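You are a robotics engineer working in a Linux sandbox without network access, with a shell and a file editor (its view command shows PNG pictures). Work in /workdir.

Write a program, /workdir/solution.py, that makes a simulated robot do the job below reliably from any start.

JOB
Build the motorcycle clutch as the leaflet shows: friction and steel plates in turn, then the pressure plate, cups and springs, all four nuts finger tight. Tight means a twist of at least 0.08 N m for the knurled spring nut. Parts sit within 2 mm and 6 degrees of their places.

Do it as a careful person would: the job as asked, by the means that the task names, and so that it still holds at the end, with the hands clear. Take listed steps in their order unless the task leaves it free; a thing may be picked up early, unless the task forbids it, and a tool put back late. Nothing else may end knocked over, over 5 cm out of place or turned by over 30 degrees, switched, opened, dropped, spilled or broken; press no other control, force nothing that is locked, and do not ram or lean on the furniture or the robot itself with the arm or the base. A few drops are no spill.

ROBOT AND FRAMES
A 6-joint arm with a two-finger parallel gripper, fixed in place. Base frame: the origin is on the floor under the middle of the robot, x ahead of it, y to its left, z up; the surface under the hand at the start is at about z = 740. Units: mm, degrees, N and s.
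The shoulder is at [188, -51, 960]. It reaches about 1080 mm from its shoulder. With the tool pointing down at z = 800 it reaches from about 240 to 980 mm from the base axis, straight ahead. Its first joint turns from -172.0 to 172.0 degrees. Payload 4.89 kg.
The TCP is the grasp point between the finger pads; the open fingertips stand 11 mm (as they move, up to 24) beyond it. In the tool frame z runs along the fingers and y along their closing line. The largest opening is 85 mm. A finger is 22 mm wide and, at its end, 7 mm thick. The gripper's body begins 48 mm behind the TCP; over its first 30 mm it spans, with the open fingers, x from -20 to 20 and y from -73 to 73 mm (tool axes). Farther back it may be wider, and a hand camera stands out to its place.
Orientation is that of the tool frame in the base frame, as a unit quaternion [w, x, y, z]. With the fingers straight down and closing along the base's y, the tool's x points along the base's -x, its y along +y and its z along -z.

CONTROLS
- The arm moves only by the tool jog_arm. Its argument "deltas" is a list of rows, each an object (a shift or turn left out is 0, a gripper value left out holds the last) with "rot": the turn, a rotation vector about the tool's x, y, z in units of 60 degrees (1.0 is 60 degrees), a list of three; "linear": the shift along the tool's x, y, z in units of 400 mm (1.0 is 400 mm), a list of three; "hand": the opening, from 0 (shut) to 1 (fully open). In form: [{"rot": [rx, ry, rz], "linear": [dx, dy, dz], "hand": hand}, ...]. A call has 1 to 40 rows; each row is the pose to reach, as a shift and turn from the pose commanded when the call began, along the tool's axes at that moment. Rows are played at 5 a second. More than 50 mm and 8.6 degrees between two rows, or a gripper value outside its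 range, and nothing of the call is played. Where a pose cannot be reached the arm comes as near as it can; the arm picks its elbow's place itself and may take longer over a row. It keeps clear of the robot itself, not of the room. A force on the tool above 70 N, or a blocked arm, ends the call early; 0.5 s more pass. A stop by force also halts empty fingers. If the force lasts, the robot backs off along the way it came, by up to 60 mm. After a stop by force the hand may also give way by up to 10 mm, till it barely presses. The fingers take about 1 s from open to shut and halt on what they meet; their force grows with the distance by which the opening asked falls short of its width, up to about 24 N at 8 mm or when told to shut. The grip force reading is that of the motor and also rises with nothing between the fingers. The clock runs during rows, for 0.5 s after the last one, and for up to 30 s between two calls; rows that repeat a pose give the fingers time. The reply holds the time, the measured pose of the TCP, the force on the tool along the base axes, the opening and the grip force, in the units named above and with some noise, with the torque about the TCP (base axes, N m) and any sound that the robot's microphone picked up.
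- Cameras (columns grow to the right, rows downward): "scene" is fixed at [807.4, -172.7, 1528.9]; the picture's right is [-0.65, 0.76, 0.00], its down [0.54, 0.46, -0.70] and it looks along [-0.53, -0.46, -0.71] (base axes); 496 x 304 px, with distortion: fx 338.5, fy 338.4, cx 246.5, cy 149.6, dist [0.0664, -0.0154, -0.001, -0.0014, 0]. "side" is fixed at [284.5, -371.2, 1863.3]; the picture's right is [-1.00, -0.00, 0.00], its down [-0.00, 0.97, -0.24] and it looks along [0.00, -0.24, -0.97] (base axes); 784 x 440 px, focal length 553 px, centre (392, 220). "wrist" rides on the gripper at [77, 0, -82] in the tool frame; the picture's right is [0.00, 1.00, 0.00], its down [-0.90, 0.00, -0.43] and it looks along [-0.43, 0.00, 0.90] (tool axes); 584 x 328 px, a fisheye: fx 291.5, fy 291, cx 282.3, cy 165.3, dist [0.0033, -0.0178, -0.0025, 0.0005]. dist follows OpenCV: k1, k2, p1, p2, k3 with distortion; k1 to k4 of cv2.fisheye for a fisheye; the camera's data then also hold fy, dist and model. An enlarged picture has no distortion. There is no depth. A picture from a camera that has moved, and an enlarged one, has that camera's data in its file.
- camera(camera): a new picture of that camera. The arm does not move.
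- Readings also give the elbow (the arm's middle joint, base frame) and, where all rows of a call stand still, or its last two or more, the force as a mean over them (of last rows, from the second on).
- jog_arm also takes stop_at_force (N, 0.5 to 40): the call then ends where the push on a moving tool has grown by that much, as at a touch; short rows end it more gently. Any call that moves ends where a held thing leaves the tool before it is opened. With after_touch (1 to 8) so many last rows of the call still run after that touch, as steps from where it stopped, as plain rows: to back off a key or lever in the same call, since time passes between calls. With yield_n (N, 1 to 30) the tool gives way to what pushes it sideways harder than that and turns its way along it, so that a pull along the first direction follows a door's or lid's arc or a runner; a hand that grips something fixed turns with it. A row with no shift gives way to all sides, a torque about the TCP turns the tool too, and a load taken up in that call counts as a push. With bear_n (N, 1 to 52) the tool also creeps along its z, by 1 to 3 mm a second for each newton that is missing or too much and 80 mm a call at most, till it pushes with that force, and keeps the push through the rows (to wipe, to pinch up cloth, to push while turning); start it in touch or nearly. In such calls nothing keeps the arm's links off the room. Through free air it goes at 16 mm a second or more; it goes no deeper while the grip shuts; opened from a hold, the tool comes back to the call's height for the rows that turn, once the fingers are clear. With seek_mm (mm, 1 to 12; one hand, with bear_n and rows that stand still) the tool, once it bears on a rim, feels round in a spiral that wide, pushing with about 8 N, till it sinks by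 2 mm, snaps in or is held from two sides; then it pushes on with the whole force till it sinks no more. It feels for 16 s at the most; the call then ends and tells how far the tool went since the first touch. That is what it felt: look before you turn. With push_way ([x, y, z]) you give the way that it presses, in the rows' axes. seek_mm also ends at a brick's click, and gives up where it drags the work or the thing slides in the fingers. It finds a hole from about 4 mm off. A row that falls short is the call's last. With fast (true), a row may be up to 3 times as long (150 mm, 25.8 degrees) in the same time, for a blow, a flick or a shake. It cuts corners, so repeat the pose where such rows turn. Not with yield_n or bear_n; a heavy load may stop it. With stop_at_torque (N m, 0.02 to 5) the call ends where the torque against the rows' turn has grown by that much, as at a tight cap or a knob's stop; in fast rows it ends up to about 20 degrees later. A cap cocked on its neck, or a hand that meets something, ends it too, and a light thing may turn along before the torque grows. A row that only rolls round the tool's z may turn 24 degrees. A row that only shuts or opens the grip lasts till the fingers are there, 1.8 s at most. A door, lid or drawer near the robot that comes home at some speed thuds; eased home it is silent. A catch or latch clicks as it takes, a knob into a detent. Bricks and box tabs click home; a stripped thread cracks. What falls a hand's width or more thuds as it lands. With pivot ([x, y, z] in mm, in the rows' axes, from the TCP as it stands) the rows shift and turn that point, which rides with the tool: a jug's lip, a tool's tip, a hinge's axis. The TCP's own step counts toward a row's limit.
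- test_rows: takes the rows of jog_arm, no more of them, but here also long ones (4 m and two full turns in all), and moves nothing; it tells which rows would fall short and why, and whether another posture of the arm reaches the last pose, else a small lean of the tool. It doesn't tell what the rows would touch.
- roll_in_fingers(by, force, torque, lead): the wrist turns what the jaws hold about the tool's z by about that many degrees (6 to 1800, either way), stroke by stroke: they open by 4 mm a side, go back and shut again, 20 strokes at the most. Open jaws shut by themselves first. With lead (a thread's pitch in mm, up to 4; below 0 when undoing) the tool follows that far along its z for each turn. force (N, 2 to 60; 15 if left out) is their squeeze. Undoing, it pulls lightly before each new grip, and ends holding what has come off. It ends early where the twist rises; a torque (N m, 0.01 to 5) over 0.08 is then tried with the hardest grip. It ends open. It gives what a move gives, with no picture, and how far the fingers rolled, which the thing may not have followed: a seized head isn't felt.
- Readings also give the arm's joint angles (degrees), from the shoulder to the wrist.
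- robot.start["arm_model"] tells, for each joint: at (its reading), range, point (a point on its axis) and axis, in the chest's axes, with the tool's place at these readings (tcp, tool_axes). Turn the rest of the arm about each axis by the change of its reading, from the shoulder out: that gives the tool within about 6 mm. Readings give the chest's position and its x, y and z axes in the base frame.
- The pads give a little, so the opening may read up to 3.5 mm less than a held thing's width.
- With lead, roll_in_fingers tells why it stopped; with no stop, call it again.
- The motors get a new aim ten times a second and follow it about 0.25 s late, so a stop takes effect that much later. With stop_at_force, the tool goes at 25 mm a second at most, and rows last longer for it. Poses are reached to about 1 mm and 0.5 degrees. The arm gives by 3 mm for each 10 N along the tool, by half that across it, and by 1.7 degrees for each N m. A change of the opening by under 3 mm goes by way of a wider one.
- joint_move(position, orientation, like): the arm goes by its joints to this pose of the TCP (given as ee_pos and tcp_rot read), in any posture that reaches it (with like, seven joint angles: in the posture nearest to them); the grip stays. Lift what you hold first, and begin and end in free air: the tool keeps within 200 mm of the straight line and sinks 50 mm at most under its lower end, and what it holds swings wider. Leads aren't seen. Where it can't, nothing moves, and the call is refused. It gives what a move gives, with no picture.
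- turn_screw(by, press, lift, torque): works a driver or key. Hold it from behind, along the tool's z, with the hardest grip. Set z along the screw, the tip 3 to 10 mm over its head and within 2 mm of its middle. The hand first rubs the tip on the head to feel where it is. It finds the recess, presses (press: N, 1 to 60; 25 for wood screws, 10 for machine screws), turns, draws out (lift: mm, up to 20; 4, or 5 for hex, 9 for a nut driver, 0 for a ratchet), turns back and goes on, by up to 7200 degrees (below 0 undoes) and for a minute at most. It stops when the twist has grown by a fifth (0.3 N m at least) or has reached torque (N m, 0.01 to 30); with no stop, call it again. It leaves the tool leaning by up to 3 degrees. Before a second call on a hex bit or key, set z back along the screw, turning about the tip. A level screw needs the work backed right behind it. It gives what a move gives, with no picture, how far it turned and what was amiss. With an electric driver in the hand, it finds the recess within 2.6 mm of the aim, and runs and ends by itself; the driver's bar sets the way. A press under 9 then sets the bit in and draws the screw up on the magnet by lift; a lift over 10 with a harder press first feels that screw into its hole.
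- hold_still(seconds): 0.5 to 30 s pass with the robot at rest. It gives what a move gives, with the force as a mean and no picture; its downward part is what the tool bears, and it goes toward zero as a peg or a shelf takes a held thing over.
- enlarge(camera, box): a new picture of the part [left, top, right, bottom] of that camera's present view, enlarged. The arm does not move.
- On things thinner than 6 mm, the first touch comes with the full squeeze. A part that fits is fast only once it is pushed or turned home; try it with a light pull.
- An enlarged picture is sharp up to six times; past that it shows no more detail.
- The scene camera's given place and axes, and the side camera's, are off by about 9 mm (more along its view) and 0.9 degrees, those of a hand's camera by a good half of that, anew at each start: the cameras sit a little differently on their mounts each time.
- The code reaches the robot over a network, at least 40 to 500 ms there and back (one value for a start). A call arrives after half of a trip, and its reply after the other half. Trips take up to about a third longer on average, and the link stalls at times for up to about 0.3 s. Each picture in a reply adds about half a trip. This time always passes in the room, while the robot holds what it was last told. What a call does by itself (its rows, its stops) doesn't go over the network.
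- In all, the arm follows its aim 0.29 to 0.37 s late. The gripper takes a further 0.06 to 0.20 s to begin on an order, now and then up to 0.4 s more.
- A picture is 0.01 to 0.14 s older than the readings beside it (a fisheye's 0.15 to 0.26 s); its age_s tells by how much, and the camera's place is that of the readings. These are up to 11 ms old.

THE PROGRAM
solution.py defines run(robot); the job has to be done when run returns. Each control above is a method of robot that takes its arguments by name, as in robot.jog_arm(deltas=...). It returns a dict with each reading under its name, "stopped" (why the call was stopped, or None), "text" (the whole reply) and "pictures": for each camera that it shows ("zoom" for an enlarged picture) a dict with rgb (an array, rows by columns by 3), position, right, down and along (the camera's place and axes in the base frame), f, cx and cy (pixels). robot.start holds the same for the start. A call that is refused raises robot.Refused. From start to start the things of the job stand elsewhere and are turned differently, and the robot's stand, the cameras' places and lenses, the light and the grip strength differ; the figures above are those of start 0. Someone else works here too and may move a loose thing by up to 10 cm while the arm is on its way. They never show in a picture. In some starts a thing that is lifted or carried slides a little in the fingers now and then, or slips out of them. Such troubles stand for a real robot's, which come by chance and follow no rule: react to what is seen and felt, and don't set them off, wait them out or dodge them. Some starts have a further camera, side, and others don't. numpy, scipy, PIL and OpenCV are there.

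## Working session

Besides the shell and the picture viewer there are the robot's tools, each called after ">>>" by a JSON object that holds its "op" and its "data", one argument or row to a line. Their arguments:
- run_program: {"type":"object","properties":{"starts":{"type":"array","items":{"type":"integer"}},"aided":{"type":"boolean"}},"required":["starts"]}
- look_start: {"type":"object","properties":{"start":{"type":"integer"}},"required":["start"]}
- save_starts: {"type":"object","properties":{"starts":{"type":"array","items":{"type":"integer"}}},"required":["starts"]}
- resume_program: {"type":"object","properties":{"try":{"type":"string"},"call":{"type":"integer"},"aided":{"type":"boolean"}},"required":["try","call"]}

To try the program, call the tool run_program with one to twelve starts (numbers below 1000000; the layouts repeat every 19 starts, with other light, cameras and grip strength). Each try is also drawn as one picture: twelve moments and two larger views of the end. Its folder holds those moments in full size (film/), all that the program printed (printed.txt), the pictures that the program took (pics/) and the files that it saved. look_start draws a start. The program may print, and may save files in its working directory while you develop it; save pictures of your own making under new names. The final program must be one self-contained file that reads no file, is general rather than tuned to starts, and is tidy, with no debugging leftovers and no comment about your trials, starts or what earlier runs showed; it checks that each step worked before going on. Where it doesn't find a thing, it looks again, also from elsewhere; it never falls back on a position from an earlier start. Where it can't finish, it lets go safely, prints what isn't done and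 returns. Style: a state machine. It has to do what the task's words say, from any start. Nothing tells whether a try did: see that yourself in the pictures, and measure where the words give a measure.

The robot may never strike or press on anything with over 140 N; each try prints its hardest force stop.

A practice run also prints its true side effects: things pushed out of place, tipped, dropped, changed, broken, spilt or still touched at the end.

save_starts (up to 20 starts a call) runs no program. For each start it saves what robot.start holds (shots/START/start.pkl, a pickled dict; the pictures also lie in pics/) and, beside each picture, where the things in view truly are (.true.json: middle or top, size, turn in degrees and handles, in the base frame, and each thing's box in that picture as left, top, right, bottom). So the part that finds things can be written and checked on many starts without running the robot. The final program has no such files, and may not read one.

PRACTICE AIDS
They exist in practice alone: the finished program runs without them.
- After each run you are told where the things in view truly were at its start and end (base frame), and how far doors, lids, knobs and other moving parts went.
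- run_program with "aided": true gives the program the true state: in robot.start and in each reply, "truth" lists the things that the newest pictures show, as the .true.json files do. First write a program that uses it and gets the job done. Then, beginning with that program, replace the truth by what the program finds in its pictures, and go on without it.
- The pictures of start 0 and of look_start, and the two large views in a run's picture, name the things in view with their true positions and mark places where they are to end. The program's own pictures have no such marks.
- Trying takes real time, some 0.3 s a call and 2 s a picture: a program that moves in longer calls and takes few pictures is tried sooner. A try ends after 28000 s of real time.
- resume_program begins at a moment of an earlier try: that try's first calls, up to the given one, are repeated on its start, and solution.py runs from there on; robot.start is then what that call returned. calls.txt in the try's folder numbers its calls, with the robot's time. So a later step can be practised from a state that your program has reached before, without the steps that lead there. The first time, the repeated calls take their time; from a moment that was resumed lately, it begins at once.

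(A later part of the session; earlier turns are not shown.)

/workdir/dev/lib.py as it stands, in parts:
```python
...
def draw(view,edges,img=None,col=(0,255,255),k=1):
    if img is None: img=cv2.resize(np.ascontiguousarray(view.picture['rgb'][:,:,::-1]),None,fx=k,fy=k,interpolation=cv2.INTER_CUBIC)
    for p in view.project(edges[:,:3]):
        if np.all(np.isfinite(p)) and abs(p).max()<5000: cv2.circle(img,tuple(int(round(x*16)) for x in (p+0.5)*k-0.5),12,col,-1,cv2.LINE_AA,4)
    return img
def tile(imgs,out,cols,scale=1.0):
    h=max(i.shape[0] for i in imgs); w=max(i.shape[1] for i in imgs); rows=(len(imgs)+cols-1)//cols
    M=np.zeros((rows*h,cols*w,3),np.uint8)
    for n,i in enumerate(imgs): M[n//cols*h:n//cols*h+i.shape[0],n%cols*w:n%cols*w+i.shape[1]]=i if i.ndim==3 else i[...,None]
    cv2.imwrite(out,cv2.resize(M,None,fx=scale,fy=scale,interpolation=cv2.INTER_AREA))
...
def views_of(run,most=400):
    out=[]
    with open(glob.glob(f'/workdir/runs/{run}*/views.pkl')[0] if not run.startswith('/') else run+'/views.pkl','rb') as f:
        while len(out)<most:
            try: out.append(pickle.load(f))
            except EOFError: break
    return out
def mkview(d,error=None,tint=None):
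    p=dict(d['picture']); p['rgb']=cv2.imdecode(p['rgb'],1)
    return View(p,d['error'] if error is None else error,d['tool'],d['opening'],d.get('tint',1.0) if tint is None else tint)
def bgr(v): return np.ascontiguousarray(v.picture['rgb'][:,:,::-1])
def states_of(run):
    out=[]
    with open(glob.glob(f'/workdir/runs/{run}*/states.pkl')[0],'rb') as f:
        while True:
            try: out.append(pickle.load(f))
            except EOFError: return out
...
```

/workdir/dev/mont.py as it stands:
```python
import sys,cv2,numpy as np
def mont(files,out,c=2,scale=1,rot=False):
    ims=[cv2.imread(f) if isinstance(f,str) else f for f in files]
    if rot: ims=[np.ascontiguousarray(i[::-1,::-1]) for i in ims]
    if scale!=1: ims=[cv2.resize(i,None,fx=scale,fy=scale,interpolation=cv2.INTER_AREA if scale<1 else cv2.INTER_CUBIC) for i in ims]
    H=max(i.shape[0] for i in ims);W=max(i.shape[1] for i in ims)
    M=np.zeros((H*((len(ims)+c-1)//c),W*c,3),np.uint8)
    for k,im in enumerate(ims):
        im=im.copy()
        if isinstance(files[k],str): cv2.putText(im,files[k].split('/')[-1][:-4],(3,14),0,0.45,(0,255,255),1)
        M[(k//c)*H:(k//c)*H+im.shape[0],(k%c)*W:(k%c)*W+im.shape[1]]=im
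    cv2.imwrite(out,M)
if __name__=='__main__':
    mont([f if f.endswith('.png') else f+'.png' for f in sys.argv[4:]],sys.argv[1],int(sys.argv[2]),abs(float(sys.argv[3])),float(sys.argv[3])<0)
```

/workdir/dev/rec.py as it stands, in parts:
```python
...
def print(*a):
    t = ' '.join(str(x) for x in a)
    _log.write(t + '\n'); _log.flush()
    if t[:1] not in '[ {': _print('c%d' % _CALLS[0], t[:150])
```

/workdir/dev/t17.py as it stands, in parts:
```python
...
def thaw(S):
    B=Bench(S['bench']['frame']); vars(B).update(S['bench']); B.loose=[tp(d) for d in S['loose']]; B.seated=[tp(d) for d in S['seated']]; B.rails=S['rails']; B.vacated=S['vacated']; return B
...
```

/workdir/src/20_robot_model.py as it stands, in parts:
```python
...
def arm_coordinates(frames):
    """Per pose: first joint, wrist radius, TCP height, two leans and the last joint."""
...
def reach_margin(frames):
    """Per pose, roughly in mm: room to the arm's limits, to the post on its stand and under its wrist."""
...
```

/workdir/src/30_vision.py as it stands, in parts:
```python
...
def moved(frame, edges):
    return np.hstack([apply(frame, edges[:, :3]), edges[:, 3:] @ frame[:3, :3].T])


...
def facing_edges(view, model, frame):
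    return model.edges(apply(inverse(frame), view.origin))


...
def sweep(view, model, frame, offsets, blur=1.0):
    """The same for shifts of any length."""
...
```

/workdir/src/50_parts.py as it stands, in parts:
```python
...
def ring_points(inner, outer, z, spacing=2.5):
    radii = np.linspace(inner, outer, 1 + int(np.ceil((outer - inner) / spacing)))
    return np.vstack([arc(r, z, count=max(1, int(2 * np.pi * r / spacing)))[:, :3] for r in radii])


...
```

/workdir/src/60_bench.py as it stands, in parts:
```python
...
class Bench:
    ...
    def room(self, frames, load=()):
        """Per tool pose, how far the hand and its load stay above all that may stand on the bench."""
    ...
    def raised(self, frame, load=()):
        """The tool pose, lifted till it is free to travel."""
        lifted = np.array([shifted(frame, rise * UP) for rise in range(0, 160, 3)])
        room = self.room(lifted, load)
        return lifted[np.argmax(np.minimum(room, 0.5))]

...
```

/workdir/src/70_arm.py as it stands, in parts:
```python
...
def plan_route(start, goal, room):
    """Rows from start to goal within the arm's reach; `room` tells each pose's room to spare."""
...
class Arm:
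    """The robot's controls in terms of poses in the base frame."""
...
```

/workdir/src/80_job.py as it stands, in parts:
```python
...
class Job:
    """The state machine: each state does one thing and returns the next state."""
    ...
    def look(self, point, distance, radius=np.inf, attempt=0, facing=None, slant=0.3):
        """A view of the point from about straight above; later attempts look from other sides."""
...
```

View /workdir/v/a.png

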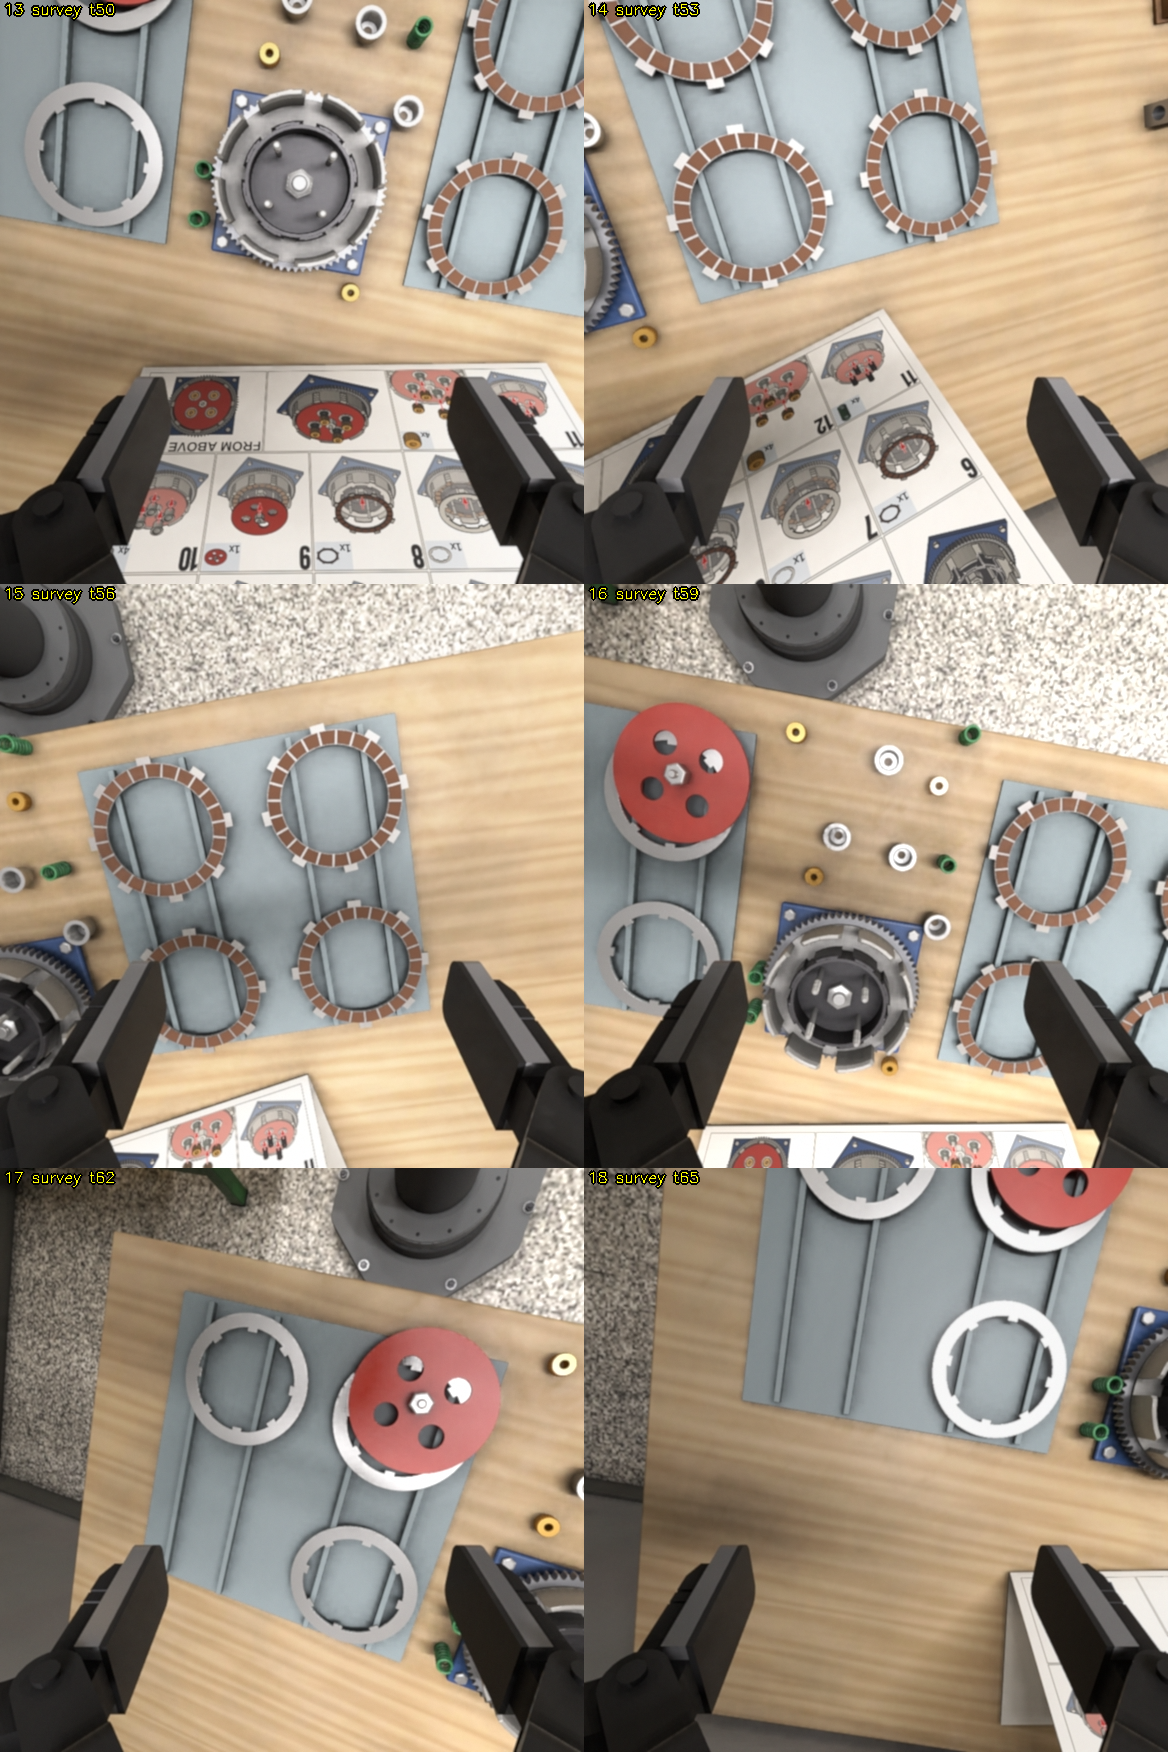

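```bash
cd /workdir; cat src/65_places.py src/20_robot_model.py; sed -n 1,183p src/70_arm.py
```

```text
# ---------------------------------------------------------------- where parts go

STEPS = [FRICTION, STEEL] * 3 + [FRICTION, PRESSURE] + [CUP] * 4 + [SPRING] * 4 + [NUT] * 4
STUDS = copies(np.array([[STUD_CIRCLE, 0.0, 0.0]]), 4, 45)
PACK_Z = FLOOR_Z + sum(kind.height for kind in STEPS[:7])
LID_Z = PACK_Z + PRESSURE.disc
SEAT_Z = {PRESSURE: PACK_Z, CUP: LID_Z - 18.4, SPRING: LID_Z - 16.7, NUT: STUD_Z - 1.0}
LEDGE_Z = {FRICTION: WALL_Z, STEEL: WALL_Z, PRESSURE: LID_Z - 1.0, CUP: LID_Z, SPRING: LID_Z + 1.7, NUT: 0.0}
ENTRY_Z = {PRESSURE: WALL_Z + 3, CUP: STUD_Z + 2, SPRING: STUD_Z + 2, NUT: STUD_Z + 3}
HOVER_Z = {PRESSURE: PACK_Z + 1.5, CUP: LID_Z + 1.0, SPRING: SEAT_Z[SPRING] + 1.5}
NUT_TRAVEL = 5.3


def turns_of(kind, places):
    """The places, each in all the turns that look alike, as options that cost nothing."""
    return [(0.0, place @ pose(rotation=rot_z(angle))) for place in places for angle in np.arange(0, 360, kind.period)]


def seats_for(bench, kind):
    """The places in the clutch that are open to the next part of this kind."""
    if isinstance(kind, Plate):
        return [bench.frame @ pose([0, 0, FLOOR_Z + sum(part.kind.height for part in bench.seated)])]
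    if kind is PRESSURE:
        return [bench.frame @ pose(SEAT_Z[kind] * UP)]
    seats = [bench.frame @ pose(stud + SEAT_Z[kind] * UP) for stud in STUDS]
    if kind is CUP:
        holes = apply(bench.seated[STEPS.index(PRESSURE)].frame, STUDS)
        seats = [shifted(seat, (min(holes, key=lambda hole: span(hole, seat[:3, 3])) - seat[:3, 3]) * [0.9, 0.9, 0])
                 for seat in seats]
    if kind is SPRING:
        cups = [part.middle for part in bench.seated if part.kind is CUP]
        seats = [shifted(seat, (min(cups, key=lambda cup: span(cup, seat[:3, 3])) - seat[:3, 3]) * [0.4, 0.4, 0])
                 for seat in seats]
    return [seat for seat in seats
            if not any(part.kind is kind and span(part.middle, seat[:3, 3]) < 10 for part in bench.seated)]


def elbow_room(bench, part, spot):
    """How far from the other loose parts this one would be at that spot."""
    return min([span(spot, other.middle) - other.kind.radius for other in bench.loose if other is not part],
               default=np.inf) - part.kind.radius


def resting_options(bench, part, held, width):
    """(cost, pose) for putting a part down on a free piece of the bench, to take it again with a better grip."""
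    if not isinstance(part.kind, Round):
        return turns_of(part.kind, [place for place in bench.vacated if elbow_room(bench, part, place[:3, 3]) > 12])
    spots = sorted((bench.at(x, y) for x in range(-60, 61, 20) for y in range(125, 226, 20)),
                   key=lambda spot: -min(40, elbow_room(bench, part, spot)) + 0.05 * span(spot, bench.at(0, 160)))[:6]
    spots += [spot for spot in (bench.at(x, y, MAT_Z) for x in (-275, 275) for y in (20, 100, 180))
              if np.linalg.norm(bench.rails - spot, axis=1).min(initial=np.inf) > 35]
    gaps = [elbow_room(bench, part, spot) for spot in spots]
    ways = sorted(zip(*ways_to_rest(part.kind, held, width)), key=lambda way: way[0])
    return [(cost + 3 * max(0, 25 - gap), pose(spot, rot_z(yaw)) @ frame) for cost, frame in ways[:4] if cost < 1000
            for spot, gap in zip(spots, gaps) if gap > 8 for yaw in range(0, 360, 20)]


def leads_on(bench, kind, place, tool):
    """Whether a part put down there can be taken with a grip that brings it nearer to going in."""
    if isinstance(kind, Round):
        place = grounded(kind, nearest_stance(kind, place), lowest(kind, place))
    tilt = tilt_of(place)
    if tilt < 3:
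        return plan_grip(bench, Part(kind, place), tool, lambda grip: grip.square, 69) is not None
    return plan_grip(bench, Part(kind, place), tool, dearest=290 if tilt < 135 else 590) is not None


def plan_release(bench, options, held, width, tool, ledge):
    """Yields places, each with the tool's pose for letting go there of a part that sits at `held`, best first.

    The fingertips stay above the ledge, and the part slides the rest of the way.
    """
    if not options:
        return
    costs, places = map(np.array, zip(*options))
    frames = places @ inverse(held)
    boxes = hand_boxes(width + 2 * RELEASE_SLACK, width)
    drops = np.maximum(0, ledge + 1.2 - placed(frames, box_corners(boxes))[..., 2].min(1))
    frames[:, 2, 3] += drops
    reach = np.minimum(reach_margin(frames), reach_margin(pose(60 * UP) @ frames))
    costs += travel_cost(arm_coordinates(frames), arm_coordinates(tool)) + 0.5 * np.maximum(0, 30 - reach) + 3 * drops
    queue = sorted((costs[k], False, k) for k in np.nonzero((reach >= 0) & (frames[:, 2, 2] < -0.55))[0])
    while queue:
        cost, checked, k = heapq.heappop(queue)
        if checked:
            yield places[k], frames[k]
            continue
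        points = bench.obstacles(places[k][:3, 3], 130)
        gap = hand_gap(bench, frames[k], boxes, points[points[:, 2] > ledge + 0.5])
        if gap > 1.0:
            heapq.heappush(queue, (cost + 2 * max(0, 5 - gap) ** 2, True, k))


def first_that_leads_on(bench, kind, plans):
    """The first of these plans after which the work can go on; failing that, the very first."""
    tried = []
    for place, tool in itertools.islice(plans, 200):
        if len(tried) < 12 and not any(span(place[:3, 3], other[:3, 3]) < 25 and place[:3, 2] @ other[:3, 2] > 0.8
                                       for other, _ in tried):
            if leads_on(bench, kind, place, tool):
                return place, tool
            tried.append((place, tool))
    return tried[0] if tried else None


# ---------------------------------------------------------------- the robot's shape and reach

SHOULDER = np.array([60.0, 0.0, 960.0])
UPPER_ARM, FOREARM, SIDE_OFFSET, WRIST_OFFSET, TOOL_LENGTH = 425.0, 392.0, 134.0, 100.0, 242.0
POST = np.array([-97.0, -168.0])
MAX_OPENING, FINGER_HALF = 85.0, 11.0


def tip_length(opening):
    """How far the fingertips stand beyond the TCP."""
    return 11.0 + np.sqrt(57.5 ** 2 - (opening / 2 - 5.5) ** 2) - 44.1


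def finger_boxes(opening):
    """The gripper as boxes (half width, inner y, outer y, near z, far z) of its +y side."""
    y, tip = opening / 2, tip_length(opening)
    return [(11.0, y, y + 7.5, tip - 38, tip),
            (8.0, y, y + 15.0, tip - 38, tip - 6),
            (20.0, max(y - 8, 0.0), y + 24.0, tip - 60, tip - 36),
            (15.0, y, 0.5 * y + 52.0, tip - 85, tip - 43)]


def hand_boxes(opening, squeezed):
    """The same for the whole hand, with the room that the fingers close over, as (low, high)."""
    reach = tip_length(squeezed) - tip_length(opening)
    boxes = [[(-half, min(inner, squeezed / 2), near), (half, outer, far + reach)]
             for half, inner, outer, near, far in finger_boxes(opening)]
    return np.array(boxes + [[(-38, -73, -80), (38, 73, -48)], [(50, -30, -115), (105, 30, -65)],
                             [(-65, -65, -310), (65, 65, -80)]], float)


def box_corners(boxes):
    """The corners of the boxes and of their mirror images in y."""
    corners = np.array([corner for box in boxes for corner in itertools.product(*box.T)])
    return np.vstack([corners, corners * [1, -1, 1]])


def arm_coordinates(frames):
    """Per pose: first joint, wrist radius, TCP height, two leans and the last joint."""
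    frames = np.asarray(frames).reshape(-1, 4, 4)
    x, z = frames[:, :3, 0], frames[:, :3, 2]
    wrist = frames[:, :3, 3] - z * TOOL_LENGTH - SHOULDER
    radius = np.sqrt(np.maximum(wrist[:, 0] ** 2 + wrist[:, 1] ** 2 - SIDE_OFFSET ** 2, 1.0))
    first = np.arctan2(wrist[:, 1], wrist[:, 0]) - np.arctan2(SIDE_OFFSET, radius)
    outward = np.stack([np.cos(first), np.sin(first), 0 * first], 1)
    left = np.cross(UP, outward)
    link = np.cross(z, left)
    link /= np.linalg.norm(link, axis=1, keepdims=True)
    pitch = np.arctan2(link[:, 2], (link * outward).sum(1))
    roll = np.arcsin(np.clip((z * left).sum(1), -1, 1))
    last = np.arctan2((np.cross(x, link) * z).sum(1), -(link * x).sum(1))
    return np.stack([np.degrees(first), radius, frames[:, 2, 3],
                     np.degrees(pitch), np.degrees(roll), np.degrees(last)], 1)


def frames_from(coordinates):
    """The inverse of arm_coordinates."""
    first, radius, height, pitch, roll, last = np.atleast_2d(coordinates).T
    base = Rotation.from_euler('z', first[:, None], degrees=True).as_matrix()
    hand = Rotation.from_euler('YXZ', np.stack([-pitch, -roll, last], 1), degrees=True).as_matrix()
    frames = np.tile(np.eye(4), (len(first), 1, 1))
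    frames[:, :3, :3] = base @ tool_down(0) @ hand
    frames[:, :3, 3] = (SHOULDER + base[:, :, 0] * radius[:, None] + base[:, :, 1] * SIDE_OFFSET
                        + frames[:, :3, 2] * TOOL_LENGTH)
    frames[:, 2, 3] = height
    return frames


def reach_margin(frames):
    """Per pose, roughly in mm: room to the arm's limits, to the post on its stand and under its wrist."""
    frames = np.asarray(frames).reshape(-1, 4, 4)
    first, radius, height, pitch, _, last = arm_coordinates(frames).T
    out = radius - WRIST_OFFSET * np.cos(np.radians(pitch))
    up = (height - frames[:, 2, 2] * TOOL_LENGTH - SHOULDER[2]
          - WRIST_OFFSET * np.sin(np.radians(pitch)))
    distance = np.hypot(out, up)
    cosine = (UPPER_ARM ** 2 + distance ** 2 - FOREARM ** 2) / (2 * UPPER_ARM * distance)
    elbow = UPPER_ARM * np.cos(np.arctan2(up, out) + np.arccos(np.clip(cosine, -1, 1)))
    share = np.linspace(0, 1, 15)
    along = elbow[:, None] + (out - elbow)[:, None] * share
    post = POST - SHOULDER[:2]
    c, s = np.cos(np.radians(first))[:, None], np.sin(np.radians(first))[:, None]
    gap = np.hypot(post[0] * c + post[1] * s - along, post[1] * c - post[0] * s - 7.0)
    past_post = (gap - 102.0 - 10.0 * np.minimum(1, 8 * share)).min(1)
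    return np.min([past_post, UPPER_ARM + FOREARM - 7.0 - distance, out - 160.0, up + 100.0,
                   2 * (168.0 - abs(last)), 5 * (first + 142.0), 5 * (165.0 - first)], 0)


# ---------------------------------------------------------------- the arm

ROW_MM, ROW_DEGREES, ROWS_PER_CALL = 42.0, 8.0, 40
STIFFNESS = 3.3


def steps_between(a, b, row_mm=ROW_MM):
    """How many rows the way from a to b takes."""
    return max(np.linalg.norm(b[:3, 3] - a[:3, 3]) / row_mm,
               np.linalg.norm(turn_vector(a[:3, :3].T @ b[:3, :3])) / ROW_DEGREES)


def straight(a, b, row_mm=ROW_MM):
    count = max(1, int(np.ceil(steps_between(a, b, row_mm))))
    return [between(a, b, k / count) for k in range(1, count + 1)]


def travel_cost(a, b):
    """Roughly the rows needed between poses given as arm coordinates."""
    return np.linalg.norm((a - b) / [3.0, ROW_MM, ROW_MM, ROW_DEGREES, ROW_DEGREES, ROW_DEGREES], axis=-1)


def through(stations):
    """Poses, one for each row, on straight lines through the given arm coordinates."""
    legs = [np.linspace(a, b, 2 + int(4 * travel_cost(a, b)))[1:] for a, b in zip(stations, stations[1:])]
    frames = frames_from(np.vstack([stations[0]] + legs))
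    shift = np.linalg.norm(np.diff(frames[:, :3, 3], axis=0), axis=1)
    cosine = (np.einsum('nij,nij->n', frames[:-1, :3, :3], frames[1:, :3, :3]) - 1) / 2
    turned = np.degrees(np.arccos(np.clip(cosine, -1, 1)))
    rows = np.r_[0, np.cumsum(np.maximum(shift / ROW_MM, turned / ROW_DEGREES))]
    ends = np.cumsum([0] + [len(leg) for leg in legs])
    marks = np.concatenate([np.linspace(rows[a], rows[b], 1 + int(np.ceil(rows[b] - rows[a] - 1e-3)))[1:]
                            for a, b in zip(ends, ends[1:])])
    coordinates = np.vstack([stations[0]] + legs)
    return frames_from(np.stack([np.interp(np.r_[0, marks], rows, column) for column in coordinates.T], 1))


def plan_route(start, goal, room):
    """Rows from start to goal within the arm's reach; `room` tells each pose's room to spare."""
    a, b = arm_coordinates([start, goal])
    random = np.random.default_rng(0)
    plans = [np.array([a, b])]
    for out, pitch, rise, first, last in [(0, 0, rise, 0, 1) for rise in (0, 30, 70, 120, 190)] + list(
            random.uniform([-100, -35, 0, -0.4, 0.6], [280, 10, 190, 0.4, 1.4], (600, 5))):
        stations = a + (b - a) * np.clip([0, first, random.uniform(first, last), last, 1], 0, 1)[:, None]
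        stations[2] += [0, out, 0, pitch, 0, 0]
        stations[1:4, 2] = np.maximum(stations[1:4, 2], min(a[2], b[2]) + rise)
        plans.append(stations)
    least_reach = min(0.0, reach_margin([start, goal]).min() - 1.5)
    least_room = min(0.0, room(np.array([start, goal])).min() - 1.5)
    for stations in sorted(plans, key=lambda plan: travel_cost(plan[1:], plan[:-1]).sum()):
        frames = through(stations)
        if reach_margin(frames).min() >= least_reach and room(frames).min() >= least_room:
            return list(frames[1:]) or [goal]
    return None


class Arm:
    """The robot's controls in terms of poses in the base frame."""

    def __init__(self, robot):
        self.robot = robot
        self._read(robot.start)
        self.aim, self.opening = self.tool, min(self.width, MAX_OPENING)
        self.lens = robot.start['pictures']['wrist']
        self.mounts = [inverse(self.tool) @ camera_frame(self.lens)]
        self.mount_error, self.tint = np.eye(4), np.ones(3)

    def _read(self, reply):
        w, x, y, z = reply['tcp_rot']
        self.tool = pose(reply['ee_pos'], Rotation.from_quat([x, y, z, w]).as_matrix())
        self.width = reply['grip_width']
        self.force = np.array(reply['contact_force'], float)
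        self.reply = reply

    @property
    def mount(self):
        """The hand camera's given pose in the tool frame."""
        mounts = np.array(self.mounts)
        return pose(np.median(mounts[:, :3, 3], 0), Rotation.from_matrix(mounts[:, :3, :3]).mean().as_matrix())

    def _call(self, control, **arguments):
        try:
            self._read(control(**arguments))
        except self.robot.Refused as refusal:
            self._read(self.robot.hold_still(seconds=0.5))
            self.aim = self.tool
            raise Trouble(f'the robot refused a move: {refusal}')

    def play(self, frames, opening=None, **options):
        """Plays the poses as rows; False if something ended them early."""
        self.opening = self.opening if opening is None else float(np.clip(opening, 0, MAX_OPENING))
        frames = list(frames)
        while frames:
            rows, back = [], inverse(self.aim)
            for frame in frames[:ROWS_PER_CALL]:
                step = back @ frame
                rotation = turn_vector(step[:3, :3])
                if np.linalg.norm(rotation) > 165:
                    break
                rows.append({'linear': (step[:3, 3] / 400).tolist(), 'rot': (rotation / 60).tolist(),
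                             'hand': self.opening / MAX_OPENING})
            self._call(self.robot.jog_arm, deltas=rows, **options)
            self.aim, frames = frames[len(rows) - 1], frames[len(rows):]
            if self.reply['stopped'] or 'out of reach' in self.reply['text']:
                self.aim = self.tool
                return False
        return True

    def move(self, goal, opening=None, rest=0, row_mm=ROW_MM, **options):
        return self.play(straight(self.aim, goal, row_mm) + [goal] * rest, opening, **options)

    def settle(self, goal, tolerance, least=0, point=(0.0, 0.0, 0.0), degrees=0.6):
        """Brings a point that rides with the tool close to where the goal has it.

        The arm stops a little differently each time, so it comes again and again,
        `least` times or more, and aims off by its mean error.
        """
        point, errors = pose(point), []
        for attempt in range(100):
            errors.append(step_between(self.aim @ point, self.tool @ point))
            miss = step_between(goal @ point, self.tool @ point)
            size = max(np.hypot(*miss[:2]) / tolerance, abs(miss[2]) / 0.8, np.linalg.norm(miss[3:]) / degrees)
            if attempt >= least and size < 1.03 ** attempt:
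                return
            aim = nudged(goal @ point, -np.mean(errors, 0)) @ inverse(point)
            if not self.play([shifted(aim, 2 * UP), aim, aim]):
                break
        raise Trouble('the arm cannot settle')

    def sink(self, depth, slack, row_mm=1.5):
        """Goes straight down; where something holds the tool up, it feels for a way past.

        True if it came within `slack` of that depth.
        """
        line, end = self.aim, self.tool[2, 3] - depth
        for attempt in range(7):
            goal = shifted(line, (attempt > 0) * 0.6 * heading(137.0 * attempt) - depth * UP)
            top = shifted(goal, (self.aim[2, 3] + (attempt > 0) - goal[2, 3]) * UP)
            self.play([top] + straight(top, goal, row_mm) + [goal], stop_at_force=5)
            if self.tool[2, 3] < end + slack:
                return True
        return False

    def ease(self):
        """Rises till the tool no longer presses down."""
        for _ in range(3):
            if self.force[2] < 2:
                return
            self.move(shifted(self.aim, self.force[2] / STIFFNESS * UP), rest=2)

    def set_fingers(self, opening):
        self.play([self.aim] * 3, opening)

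    def rub(self, shifts):
        """Comes down on what is just below, and makes these shifts while pressing on it lightly."""
        self.play([self.aim] * 8 + [shifted(self.aim, shift) for shift in shifts], bear_n=4)
        self.aim = self.tool

    def roll(self, by, force, torque, lead):
        self._call(self.robot.roll_in_fingers, by=by, force=force, torque=torque, lead=lead)
        self.aim, self.opening = self.tool, self.width

    def picture(self, point, radius):
        """An enlarged hand-camera view of the ball of that radius round a point."""
        local = apply(inverse(self.tool @ self.mount @ self.mount_error), point)
        height, width = self.lens['rgb'].shape[:2]
        half = np.clip(self.lens['f'] * np.arctan2(radius, np.linalg.norm(local)), 30, height / 2)
        middle = np.clip(lens_project(self.lens, local), half, [width - half, height - half])
        aside = np.sqrt(max(self.lens['f'] ** 2 - (abs(middle[1] - self.lens['cy']) + half) ** 2, half ** 2)) - half
        middle[0] = np.clip(middle[0], self.lens['cx'] - aside, self.lens['cx'] + aside)
        box = [int(round(value)) for value in (*(middle - half), *(middle + half))]
        picture = self.robot.enlarge(camera='wrist', box=box)['pictures']['zoom']
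        self.mounts = self.mounts[-14:] + [inverse(self.tool) @ camera_frame(picture)]
        return View(picture, self.mount_error, camera_frame(picture) @ inverse(self.mount),
                    self.width, self.tint)

    def viewpoints(self, point, distance, rotations, above=11.0, aside=0.0):
        """Tool poses with these axes from which the hand camera sees the point so many degrees off its axis."""
        seen_at = apply(self.mount @ self.mount_error, distance * turn([above, aside, 0])[:, 2])
        return np.array([pose(point - rotation @ seen_at, rotation) for rotation in rotations])
```

```bash
cd /workdir; cat src/30_vision.py; cat dev/t17.py | head -30
```

```text
# ---------------------------------------------------------------- pictures

def camera_frame(picture):
    axes = np.stack([picture['right'], picture['down'], picture['along']], 1).astype(float)
    u, _, v = np.linalg.svd(axes)
    return pose(np.asarray(picture['position'], float), u @ v)


def lens_project(picture, points):
    """Pixels of points given in the camera's own frame."""
    x, y, z = points[..., 0], points[..., 1], points[..., 2]
    k = picture.get('dist')
    if picture.get('model') == 'fisheye':
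        radius = np.maximum(np.hypot(x, y), 1e-9)
        angle = np.arctan2(radius, z)
        scale = angle * np.polyval([k[3], k[2], k[1], k[0], 1.0], angle ** 2) / radius
    else:
        scale = 1 / np.maximum(z, 1e-3)
        if k is not None:
            square = np.minimum((x * x + y * y) * scale ** 2, 1.5)
            scale = scale * (1 + k[0] * square + k[1] * square ** 2)
    return np.stack([picture['cx'] + picture['f'] * x * scale,
                     picture['cy'] + picture.get('fy', picture['f']) * y * scale], -1)


def sample(image, pixels, border=cv2.BORDER_REPLICATE):
    pixels = np.asarray(pixels, np.float32)
    grid = pixels if pixels.ndim == 3 else pixels[None]
    values = cv2.remap(image, grid[..., 0], grid[..., 1], cv2.INTER_LINEAR, borderMode=border)
    return values if pixels.ndim == 3 else values[0]


class View:
    """A picture with its camera's pose; for the hand camera also with the tool's pose."""

    def __init__(self, picture, mount_error=None, tool=None, opening=0.0, tint=1.0):
        self.picture = picture
        self.given = camera_frame(picture)
        self.camera = self.given if mount_error is None else self.given @ mount_error
        self.tool = tool
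        self.opening = opening
        balanced = np.minimum(np.asarray(picture['rgb']) * np.max(tint) / tint, 255)
        self.rgb = cv2.GaussianBlur(balanced.astype(np.float32), (0, 0), 0.7)
        self.free = self._outside_hand()
        self._fields = {}

    def _outside_hand(self):
        free = np.zeros(self.rgb.shape[:2], np.uint8)
        free[2:-2, 2:-2] = 1
        if self.tool is not None:
            for (half, inner, outer, near, far), side in itertools.product(
                    finger_boxes(self.opening), (-1, 1)):
                corners = itertools.product((-half, half + 1), (side * (inner - 0.5), side * (outer + 1)),
                                            (near, far + 0.5))
                pixels = np.clip(self.project(apply(self.tool, list(corners))), -2e4, 2e4)
                cv2.fillConvexPoly(free, cv2.convexHull(pixels.astype(np.int32)), 0)
        return free

    @property
    def origin(self):
        return self.camera[:3, 3]

    def from_tool(self):
        """The same view with the tool frame in place of the base frame."""
        view = copy.copy(self)
        view.camera, view.tool = inverse(self.tool) @ self.camera, np.eye(4)
        return view

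    def edge_field(self, blur):
        """Per pixel, the way an edge runs there (as a doubled angle), scaled by its clarity."""
        level = int(round(2 * np.log2(max(blur, 0.5))))
        if not self._fields:
            light = cv2.GaussianBlur(np.log(self.rgb + 20), (0, 0), 0.8)
            gx, gy = cv2.Sobel(light, -1, 1, 0) / 8, cv2.Sobel(light, -1, 0, 1) / 8
            size = (gx * gx + gy * gy).mean(2) + 0.02 ** 2
            self._fields[None] = (np.dstack([(gx * gx - gy * gy).mean(2), (2 * gx * gy).mean(2)])
                                  * (self.free / size)[..., None])
        if level not in self._fields:
            self._fields[level] = cv2.GaussianBlur(self._fields[None], (0, 0), 2 ** (level / 2))
        return self._fields[level]

    def project(self, points):
        return lens_project(self.picture, (np.asarray(points, float) - self.origin) @ self.camera[:3, :3])

    def pixels_per_mm(self, point):
        return self.picture['f'] / max((point - self.origin) @ self.camera[:3, 2], 1.0)

    def sees(self, points):
        return sample(self.free, self.project(points), cv2.BORDER_CONSTANT) > 0

    def hues(self, points):
        return hues(sample(self.rgb, self.project(points)))


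class Chart:
    """A view redrawn as seen from straight above a plane."""

    def __init__(self, view, frame, half, step):
        self.frame, self.step = frame, step
        self.count = int(half / step)
        ticks = np.arange(-self.count, self.count + 1) * step
        self.x, self.y = np.meshgrid(ticks, ticks)
        pixels = view.project(apply(frame, np.stack([self.x, self.y, 0 * self.x], -1)))
        shrink = step * view.pixels_per_mm(frame[:3, 3])
        source = cv2.GaussianBlur(view.rgb, (0, 0), 0.4 * shrink) if shrink > 1.5 else view.rgb
        self.rgb = sample(source, pixels)
        self.seen = sample(view.free, pixels, cv2.BORDER_CONSTANT) > 0

    def grid(self, half):
        ticks = np.arange(-int(half / self.step), int(half / self.step) + 1) * self.step
        return np.meshgrid(ticks, ticks)


def correlate(image, kernel):
    return cv2.filter2D(image.astype(np.float32), -1, kernel.astype(np.float32),
                        borderType=cv2.BORDER_CONSTANT)


def peaks(score, floor, spacing):
    """(score, row, column) of the local maxima, best first."""
    size = 2 * int(spacing) + 1
    rows, columns = np.nonzero((score >= cv2.dilate(score, np.ones((size, size)))) & (score > floor))
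    return sorted(zip(score[rows, columns].tolist(), rows, columns), reverse=True)


def shares(rgb):
    """Each channel's share of the brightness."""
    return np.moveaxis((rgb + 4) / (rgb.sum(-1, keepdims=True) + 12), -1, 0)


def hues(rgb):
    """How much redder than green and how much greener than blue, and how light."""
    red, green, blue = np.moveaxis(rgb + 4, -1, 0)
    return np.log(red / green), np.log(green / blue), green


def soft(value, low, high):
    return np.clip((value - low) / (high - low), 0, 1)


# ---------------------------------------------------------------- edge models and their fitting

def arc(radius, z, start=0.0, end=360.0, count=48):
    """Edge samples, each a point and its tangent."""
    angle = np.radians(start + (end - start) * (np.arange(count) + 0.5) / count)
    c, s, way = np.cos(angle), np.sin(angle), np.sign(end - start)
    return np.stack([radius * c, radius * s, 0 * c + z, -s * way, c * way, 0 * c], 1)


def line(start, end, count):
    start, way = np.array(start, float), np.subtract(end, start)
    points = start + np.outer((np.arange(count) + 0.5) / count, way)
    return np.hstack([points, np.tile(way / np.linalg.norm(way), (count, 1))])


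def moved(frame, edges):
    return np.hstack([apply(frame, edges[:, :3]), edges[:, 3:] @ frame[:3, :3].T])


def around(edges, count, start=0.0):
    edges = np.vstack(edges)
    return np.vstack([moved(pose(rotation=rot_z(start + 360 * k / count)), edges) for k in range(count)])


def edge_pixels(view, edges):
    """Where the edge samples lie in the picture, and their normals there."""
    pixels = view.project(edges[:, :3])
    way = view.project(edges[:, :3] + 0.1 * edges[:, 3:]) - pixels
    way /= np.maximum(np.linalg.norm(way, axis=1, keepdims=True), 1e-9)
    return pixels, np.stack([-way[:, 1], way[:, 0]], 1)


def find_edges(view, edges, reach):
    """Seeks each edge along its normal: the pixels found, the normals, and which were found."""
    pixels, normals = edge_pixels(view, edges)
    steps = np.arange(-np.ceil(reach) - 1.5, np.ceil(reach) + 1.51, 0.5)
    across = pixels[:, None] + normals[:, None] * steps[None, :, None]
    along = (normals[:, ::-1] * [1, -1])[:, None]
    profile = sum(sample(view.rgb, across + along * offset) for offset in (-1.5, 0, 1.5)) / 3
    change, steps = profile[:, 2:] - profile[:, :-2], steps[1:-1]
    strength = np.linalg.norm(change, axis=2)
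    middle = strength[:, 1:-1]
    crest = (middle >= strength[:, :-2]) & (middle >= strength[:, 2:])
    best = np.argmax(crest * np.sqrt(middle) * np.exp(-0.5 * (steps[1:-1] / reach) ** 2), 1) + 1
    rows = np.arange(len(best))
    before, top, after = (strength[rows, best + k] for k in (-1, 0, 1))
    offset = steps[best] + 0.25 * (before - after) / np.minimum(before - 2 * top + after, -1e-6)
    found = crest[rows, best - 1] & (top > 3.0 + 0.01 * profile.mean((1, 2)))
    return pixels + normals * np.where(found, offset, 0)[:, None], normals, found


def doubled(normals):
    return np.stack([normals[:, 0] ** 2 - normals[:, 1] ** 2, 2 * normals[:, 0] * normals[:, 1]], 1)


def facing_edges(view, model, frame):
    return model.edges(apply(inverse(frame), view.origin))


def stepped_pixels(view, points, frame, steps):
    """Where points that ride on `frame` show after each of these small steps."""
    pixels = view.project(points)
    ways = [unit + 0 * points for unit in np.eye(3)]
    ways += [np.cross(np.radians(unit), points - frame[:3, 3]) for unit in np.eye(3)]
    return pixels + np.tensordot(steps, np.stack([view.project(points + way) - pixels for way in ways]), 1)


def edge_support(view, model, frame, steps, scatter):
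    """How well the picture bears out the model, for each small step from `frame`; they scatter by so many mm."""
    blur = np.clip(0.25 * scatter * view.pixels_per_mm(frame[:3, 3]), 0.7, 4.0)
    edges = moved(frame, facing_edges(view, model, frame))
    edges = edges[::1 + len(edges) // 300]
    values = sample(view.edge_field(blur), stepped_pixels(view, edges[:, :3], frame, steps), cv2.BORDER_CONSTANT)
    support = values.reshape(len(steps), -1) @ doubled(edge_pixels(view, edges)[1]).ravel() / len(edges)
    if hasattr(model, 'halo'):
        halo = apply(frame, model.halo(apply(inverse(frame), view.origin)))
        support -= model.has_colour(*hues(sample(view.rgb, stepped_pixels(view, halo, frame, steps)))).mean(1)
    return support


def sweep(view, model, frame, offsets, blur=1.0):
    """The same for shifts of any length."""
    edges = moved(frame, facing_edges(view, model, frame))
    edges = edges[::1 + len(edges) // 120]
    values = sample(view.edge_field(blur), view.project(edges[None, :, :3] + offsets[:, None]),
                    cv2.BORDER_CONSTANT)
    return values.reshape(len(offsets), -1) @ doubled(edge_pixels(view, edges)[1]).ravel() / len(edges)


def narrow(support, start, sigma, rounds, draws):
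    """Seeks the best supported pose within about `sigma` (mm, degrees) of `start` by narrowing random draws."""
    random = np.random.default_rng(0)
    sigma = np.asarray(sigma, float)
    mean, spread = np.zeros(6), np.diag(sigma ** 2)
    for k in range(rounds):
        steps = random.multivariate_normal(np.zeros(6), spread, draws * (4 if k == 0 else 1))
        score = support(nudged(start, mean), steps, np.sqrt(spread[0, 0] + spread[1, 1]))
        score -= 0.002 * (((mean + steps) / sigma) ** 2).sum(1)
        best = steps[np.argsort(-score)[:min(24, draws // 4)]]
        weight = np.linspace(1, 0.1, len(best)) ** 2
        mean = mean + np.average(best, 0, weight)
        spread = 0.9 * np.cov(best.T, aweights=weight) + 0.1 * spread
    return nudged(start, mean)


def search_pose(view, model, start, sigma):
    return narrow(lambda *trial: edge_support(view, model, *trial), start, sigma, 8, 400)


class EdgeMatch:
    """A model's visible edges, each paired with the nearest edge of a picture."""

    def __init__(self, view, model, frame, reach):
        edges = facing_edges(view, model, frame)
        seen = view.sees(apply(frame, edges[:, :3]))
        self.view, self.edges, self.in_view = view, edges[seen], seen.mean()
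        self.scale = view.pixels_per_mm(frame[:3, 3])
        self.window = max(1.5, reach * max(self.scale, 2.0))
        if len(self.edges) < 12:
            self.edges = edges
        self.target, self.normals, found = find_edges(view, moved(frame, self.edges), self.window)
        self.found = found & (seen.sum() >= 12)

    def misfit(self, frame):
        return ((self.view.project(apply(frame, self.edges[:, :3])) - self.target) * self.normals).sum(1)

    def agreement(self, frame):
        return float(np.mean(self.found & (abs(self.misfit(frame)) < max(0.9, 0.3 * self.scale))))


def fit_pose(views, model, start, sigma):
    """Fits a model's pose to the views, `sigma` (mm, degrees) holding it to `start`.

    Returns the pose and the share of the visible edges that agree with it in the last view.
    """
    frame = search_pose(views[-1], model, start, sigma)
    step = step_between(start, frame)
    prior = 1 / np.square(sigma)
    for reach in (0.9, 0.6, 0.5):
        matches = [EdgeMatch(view, model, frame, reach) for view in views]
        for _ in range(3):
            curve, pull = np.diag(prior), prior * step
            trials = [nudged(start, step + 0.01 * unit) for unit in np.eye(6)]
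            for match in matches:
                error = match.misfit(frame)
                slope = np.stack([match.misfit(trial) - error for trial in trials]) / 0.01
                weight = match.found / (1 + (error / (0.6 * match.window)) ** 2) ** 2 / max(match.scale, 2.0)
                curve, pull = curve + (slope * weight) @ slope.T, pull + (slope * weight) @ error
            step = step - np.linalg.solve(curve, pull)
            frame = nudged(start, step)
    return frame, matches[-1].agreement(frame)
from lib import *
import time
def tp(d):
    p=Part(KK[d['kind']],d['frame']); return p
def thaw(S):
    B=Bench(S['bench']['frame']); vars(B).update(S['bench']); B.loose=[tp(d) for d in S['loose']]; B.seated=[tp(d) for d in S['seated']]; B.rails=S['rails']; B.vacated=S['vacated']; return B
if __name__=='__main__':
    S=states_of('014_start0')
    s=[s for s in S if s['name']=='inspect'][-3]; B=thaw(s['S'])
    print(desc(B.frame),[(p.kind.name,p.middle.round(),desc(inverse(B.frame)@p.frame)) for p in B.loose])
    s0=[s for s in S if s['name']=='choose'][0]; print([desc(inverse(B.frame)@d['frame']) for d in s0['S']['loose'] if d['kind']=='nut'])
    p=B.loose[0]
    for lean in (-48,-35,-20,-10,0,10,20,35,48):
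        F=np.array([p.frame@c@pinch(lean,3.5,18.4) for c in p.kind.contacts()])
        print(lean,reach_margin(F).max().round(),np.minimum(reach_margin(F),reach_margin([shifted(f,45*UP) for f in F])).max().round(),arm_coordinates(F[reach_margin(F).argmax()]).round())
    print(pickle.load(open('/workdir/shots/0/start.pkl','rb'))['arm_model'])
```

```bash
cd /workdir/dev; cat > t46.py <<'E'
from lib import *
from t17 import thaw
import time
S=states_of('027_start41'); D=views_of('027_start41')
s=[s for s in S if s['name']=='inspect'][-1]; B=thaw(s['S']); aim=s['arm']['aim']
p=B.loose[-1]; print(p.kind.name,p.middle, arm_coordinates(aim), reach_margin(aim))
v=mkview(D[-2]); print(D[-2]['tag'])
offs=np.vstack([np.zeros((1,3)),ring_points(5,5,0,4)])
print(sweep(v,p.kind,p.frame,offs))
class A: pass
J=Job.__new__(Job); a=Arm.__new__(Arm); vars(a).update(s['arm']); J.arm=a; J.bench=B; J.held=None
def go(goal,opening=None):
    print('goal',arm_coordinates(goal),reach_margin(goal),B.room(np.array([goal])))
    t=time.time(); r=plan_route(B.raised(aim),B.raised(goal),B.room); print(r is not None,time.time()-t)
J.go=go; a.picture=lambda *k:1
for att in range(4): J.look(p.middle,230,attempt=att)
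im=bgr(v).copy(); draw(v,moved(p.frame,facing_edges(v,p.kind,p.frame)),im); tile([im],'/workdir/v/a.png',1)
E
python t46.py
```

```text
steel plate [-300.15 -450.11  784.59] [[-101.14  449.07  882.07   -6.86  -37.47  -78.81]] [16.68]
search
[0.8  0.2  0.62 0.35 0.22 0.37 0.69 0.18]
goal [[-129.34  794.68  878.89  -34.26  -17.56  -23.89]] [3.49] [6.12]
False 0.6935248374938965
goal [[-141.18  815.2   878.89  -37.99   -0.73   -0.93]] [4.1] [6.12]
False 0.6849310398101807
goal [[-129.34  794.68  878.89  -34.26  -17.56  -23.89]] [3.49] [6.12]
False 0.6662092208862305
goal [[-129.34  794.68  878.89  -34.26  -17.56  -23.89]] [3.49] [6.12]
False 0.6383786201477051
```

View /workdir/v/a.png

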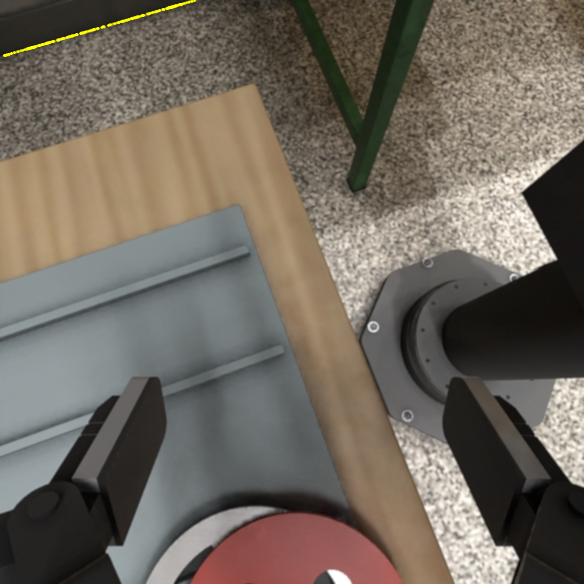

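```bash
cd /workdir/dev; grep -v "fit see_held\|fit pick" ../runs/027_start47/log.txt | cut -c1-160 | sed -n 20,70p; python - <<'E'
from lib import *
D=views_of('027_start47')
print([(d['n'],d['tag'],round(d['t'])) for d in D if d['tag'] in('check','search')][:30])
E
```

```text
   sits steel plate (0.1 -0.2 11.0 y0.2 t10.0) a0.81 c1.00
   sits steel plate (-0.1 -0.5 11.1 y0.2 t10.1) a0.94 c1.00
   caught (0.3 -0.4 47.3 y45.2 t9.9) 0.8355417954383899
[c108 t214] rub_home 
[c110 t230] check 
   sits steel plate (-0.5 -0.3 -0.4 y-0.3 t0.1) a0.58 c1.00
[c113 t234] inspect #2 friction plate (189.9 163.1 11.8 y-0.0 t0.4)
[c115 t238] pick lean 0 sq 1 open 31.7 low 0
[c121 t254] carry 
[c124 t260] insert 
   release [-0.15 -0.07 -0.    0.06  0.17  0.25]
[c134 t276] check 
   sits friction plate (-0.2 -0.7 -0.2 y0.1 t0.1) a0.85 c1.00
[c137 t280] inspect #3 steel plate (-360.7 163.2 12.4 y0.9 t0.5)
[c139 t284] pick lean 0 sq 1 open 28.4 low 0
[c145 t299] carry 
[c148 t306] insert 
   release [-0.12 -0.14 -0.07 -0.24  0.06 -0.07]
[c157 t320] check 
   sits steel plate (-0.0 0.0 2.4 y-0.6 t2.6) a0.44 c1.00
   sits steel plate (0.3 -0.1 4.4 y0.2 t4.3) a0.48 c1.00
   caught (0.3 -0.1 42.3 y-0.4 t0.1) 0.4019002454118393
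[c162 t327] rub_home 
[c165 t342] check 
   sits steel plate (-0.2 0.3 4.0 y-0.2 t4.8) a0.45 c1.00
   sits steel plate (-0.1 0.2 3.5 y-0.5 t4.7) a0.56 c1.00
   caught (-0.0 0.1 42.4 y-0.5 t0.2) 0.38373715697438904
[c170 t353] rub_home 
[c173 t369] check 
   sits steel plate (0.1 0.2 3.9 y-0.3 t4.8) a0.53 c1.00
   sits steel plate (-0.1 0.3 3.4 y-0.4 t4.1) a0.59 c1.00
   caught (-0.1 0.4 45.9 y-0.5 t3.8) 0.3780406319386593
[c178 t381] rub_home 
[c181 t396] check 
   sits steel plate (0.3 0.1 3.2 y-0.4 t4.0) a0.56 c1.00
   sits steel plate (0.3 -0.1 3.0 y-0.8 t5.3) a0.54 c1.00
   caught (0.3 0.1 42.7 y-0.5 t0.3) 0.40019003876812287
[c186 t406] rub_home 
[c189 t422] check 
   sits steel plate (-0.2 -0.1 3.3 y-0.1 t4.4) a0.51 c1.00
   sits steel plate (0.3 0.1 3.6 y-0.5 t5.2) a0.52 c1.00
check: the steel plate does not sit in its place
[c194 t429] recover 
[c194 t429] search 
   sits steel plate (0.0 0.5 0.9 y-0.5 t0.1) a0.81 c1.00
[c196 t432] inspect #4 friction plate (360.0 -7.1 11.3 y42.0 t0.1)
[c198 t438] pick lean 20 sq 0 open 31.7 low 0
[c204 t452] carry 
[c207 t458] set_aside lean 20 to (190.3 -7.0 12.9 y41.0 t0.1)
   lowered True [ 0.7   0.69 -0.41] [ 0.  -0.5 -0.5]
[c213 t469] inspect #4 friction plate (190.3 -7.0 12.9 y41.0 t0.1)
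[(23, 'check', 139), (28, 'check', 210), (29, 'check', 214), (30, 'check', 234), (35, 'check', 280), (40, 'check', 324), (41, 'check', 327), (42, 'check', 348), (43, 'check', 353), (44, 'check', 375), (45, 'check', 381), (46, 'check', 400), (47, 'check', 406), (48, 'check', 426), (49, 'check', 429), (50, 'search', 432), (59, 'check', 543), (60, 'search', 546), (61, 'search', 558), (62, 'search', 570), (63, 'search', 582), (64, 'search', 595), (65, 'search', 608), (66, 'search', 621), (67, 'search', 635), (68, 'search', 648), (69, 'search', 660), (70, 'search', 673), (71, 'search', 687), (72, 'search', 701)]
```

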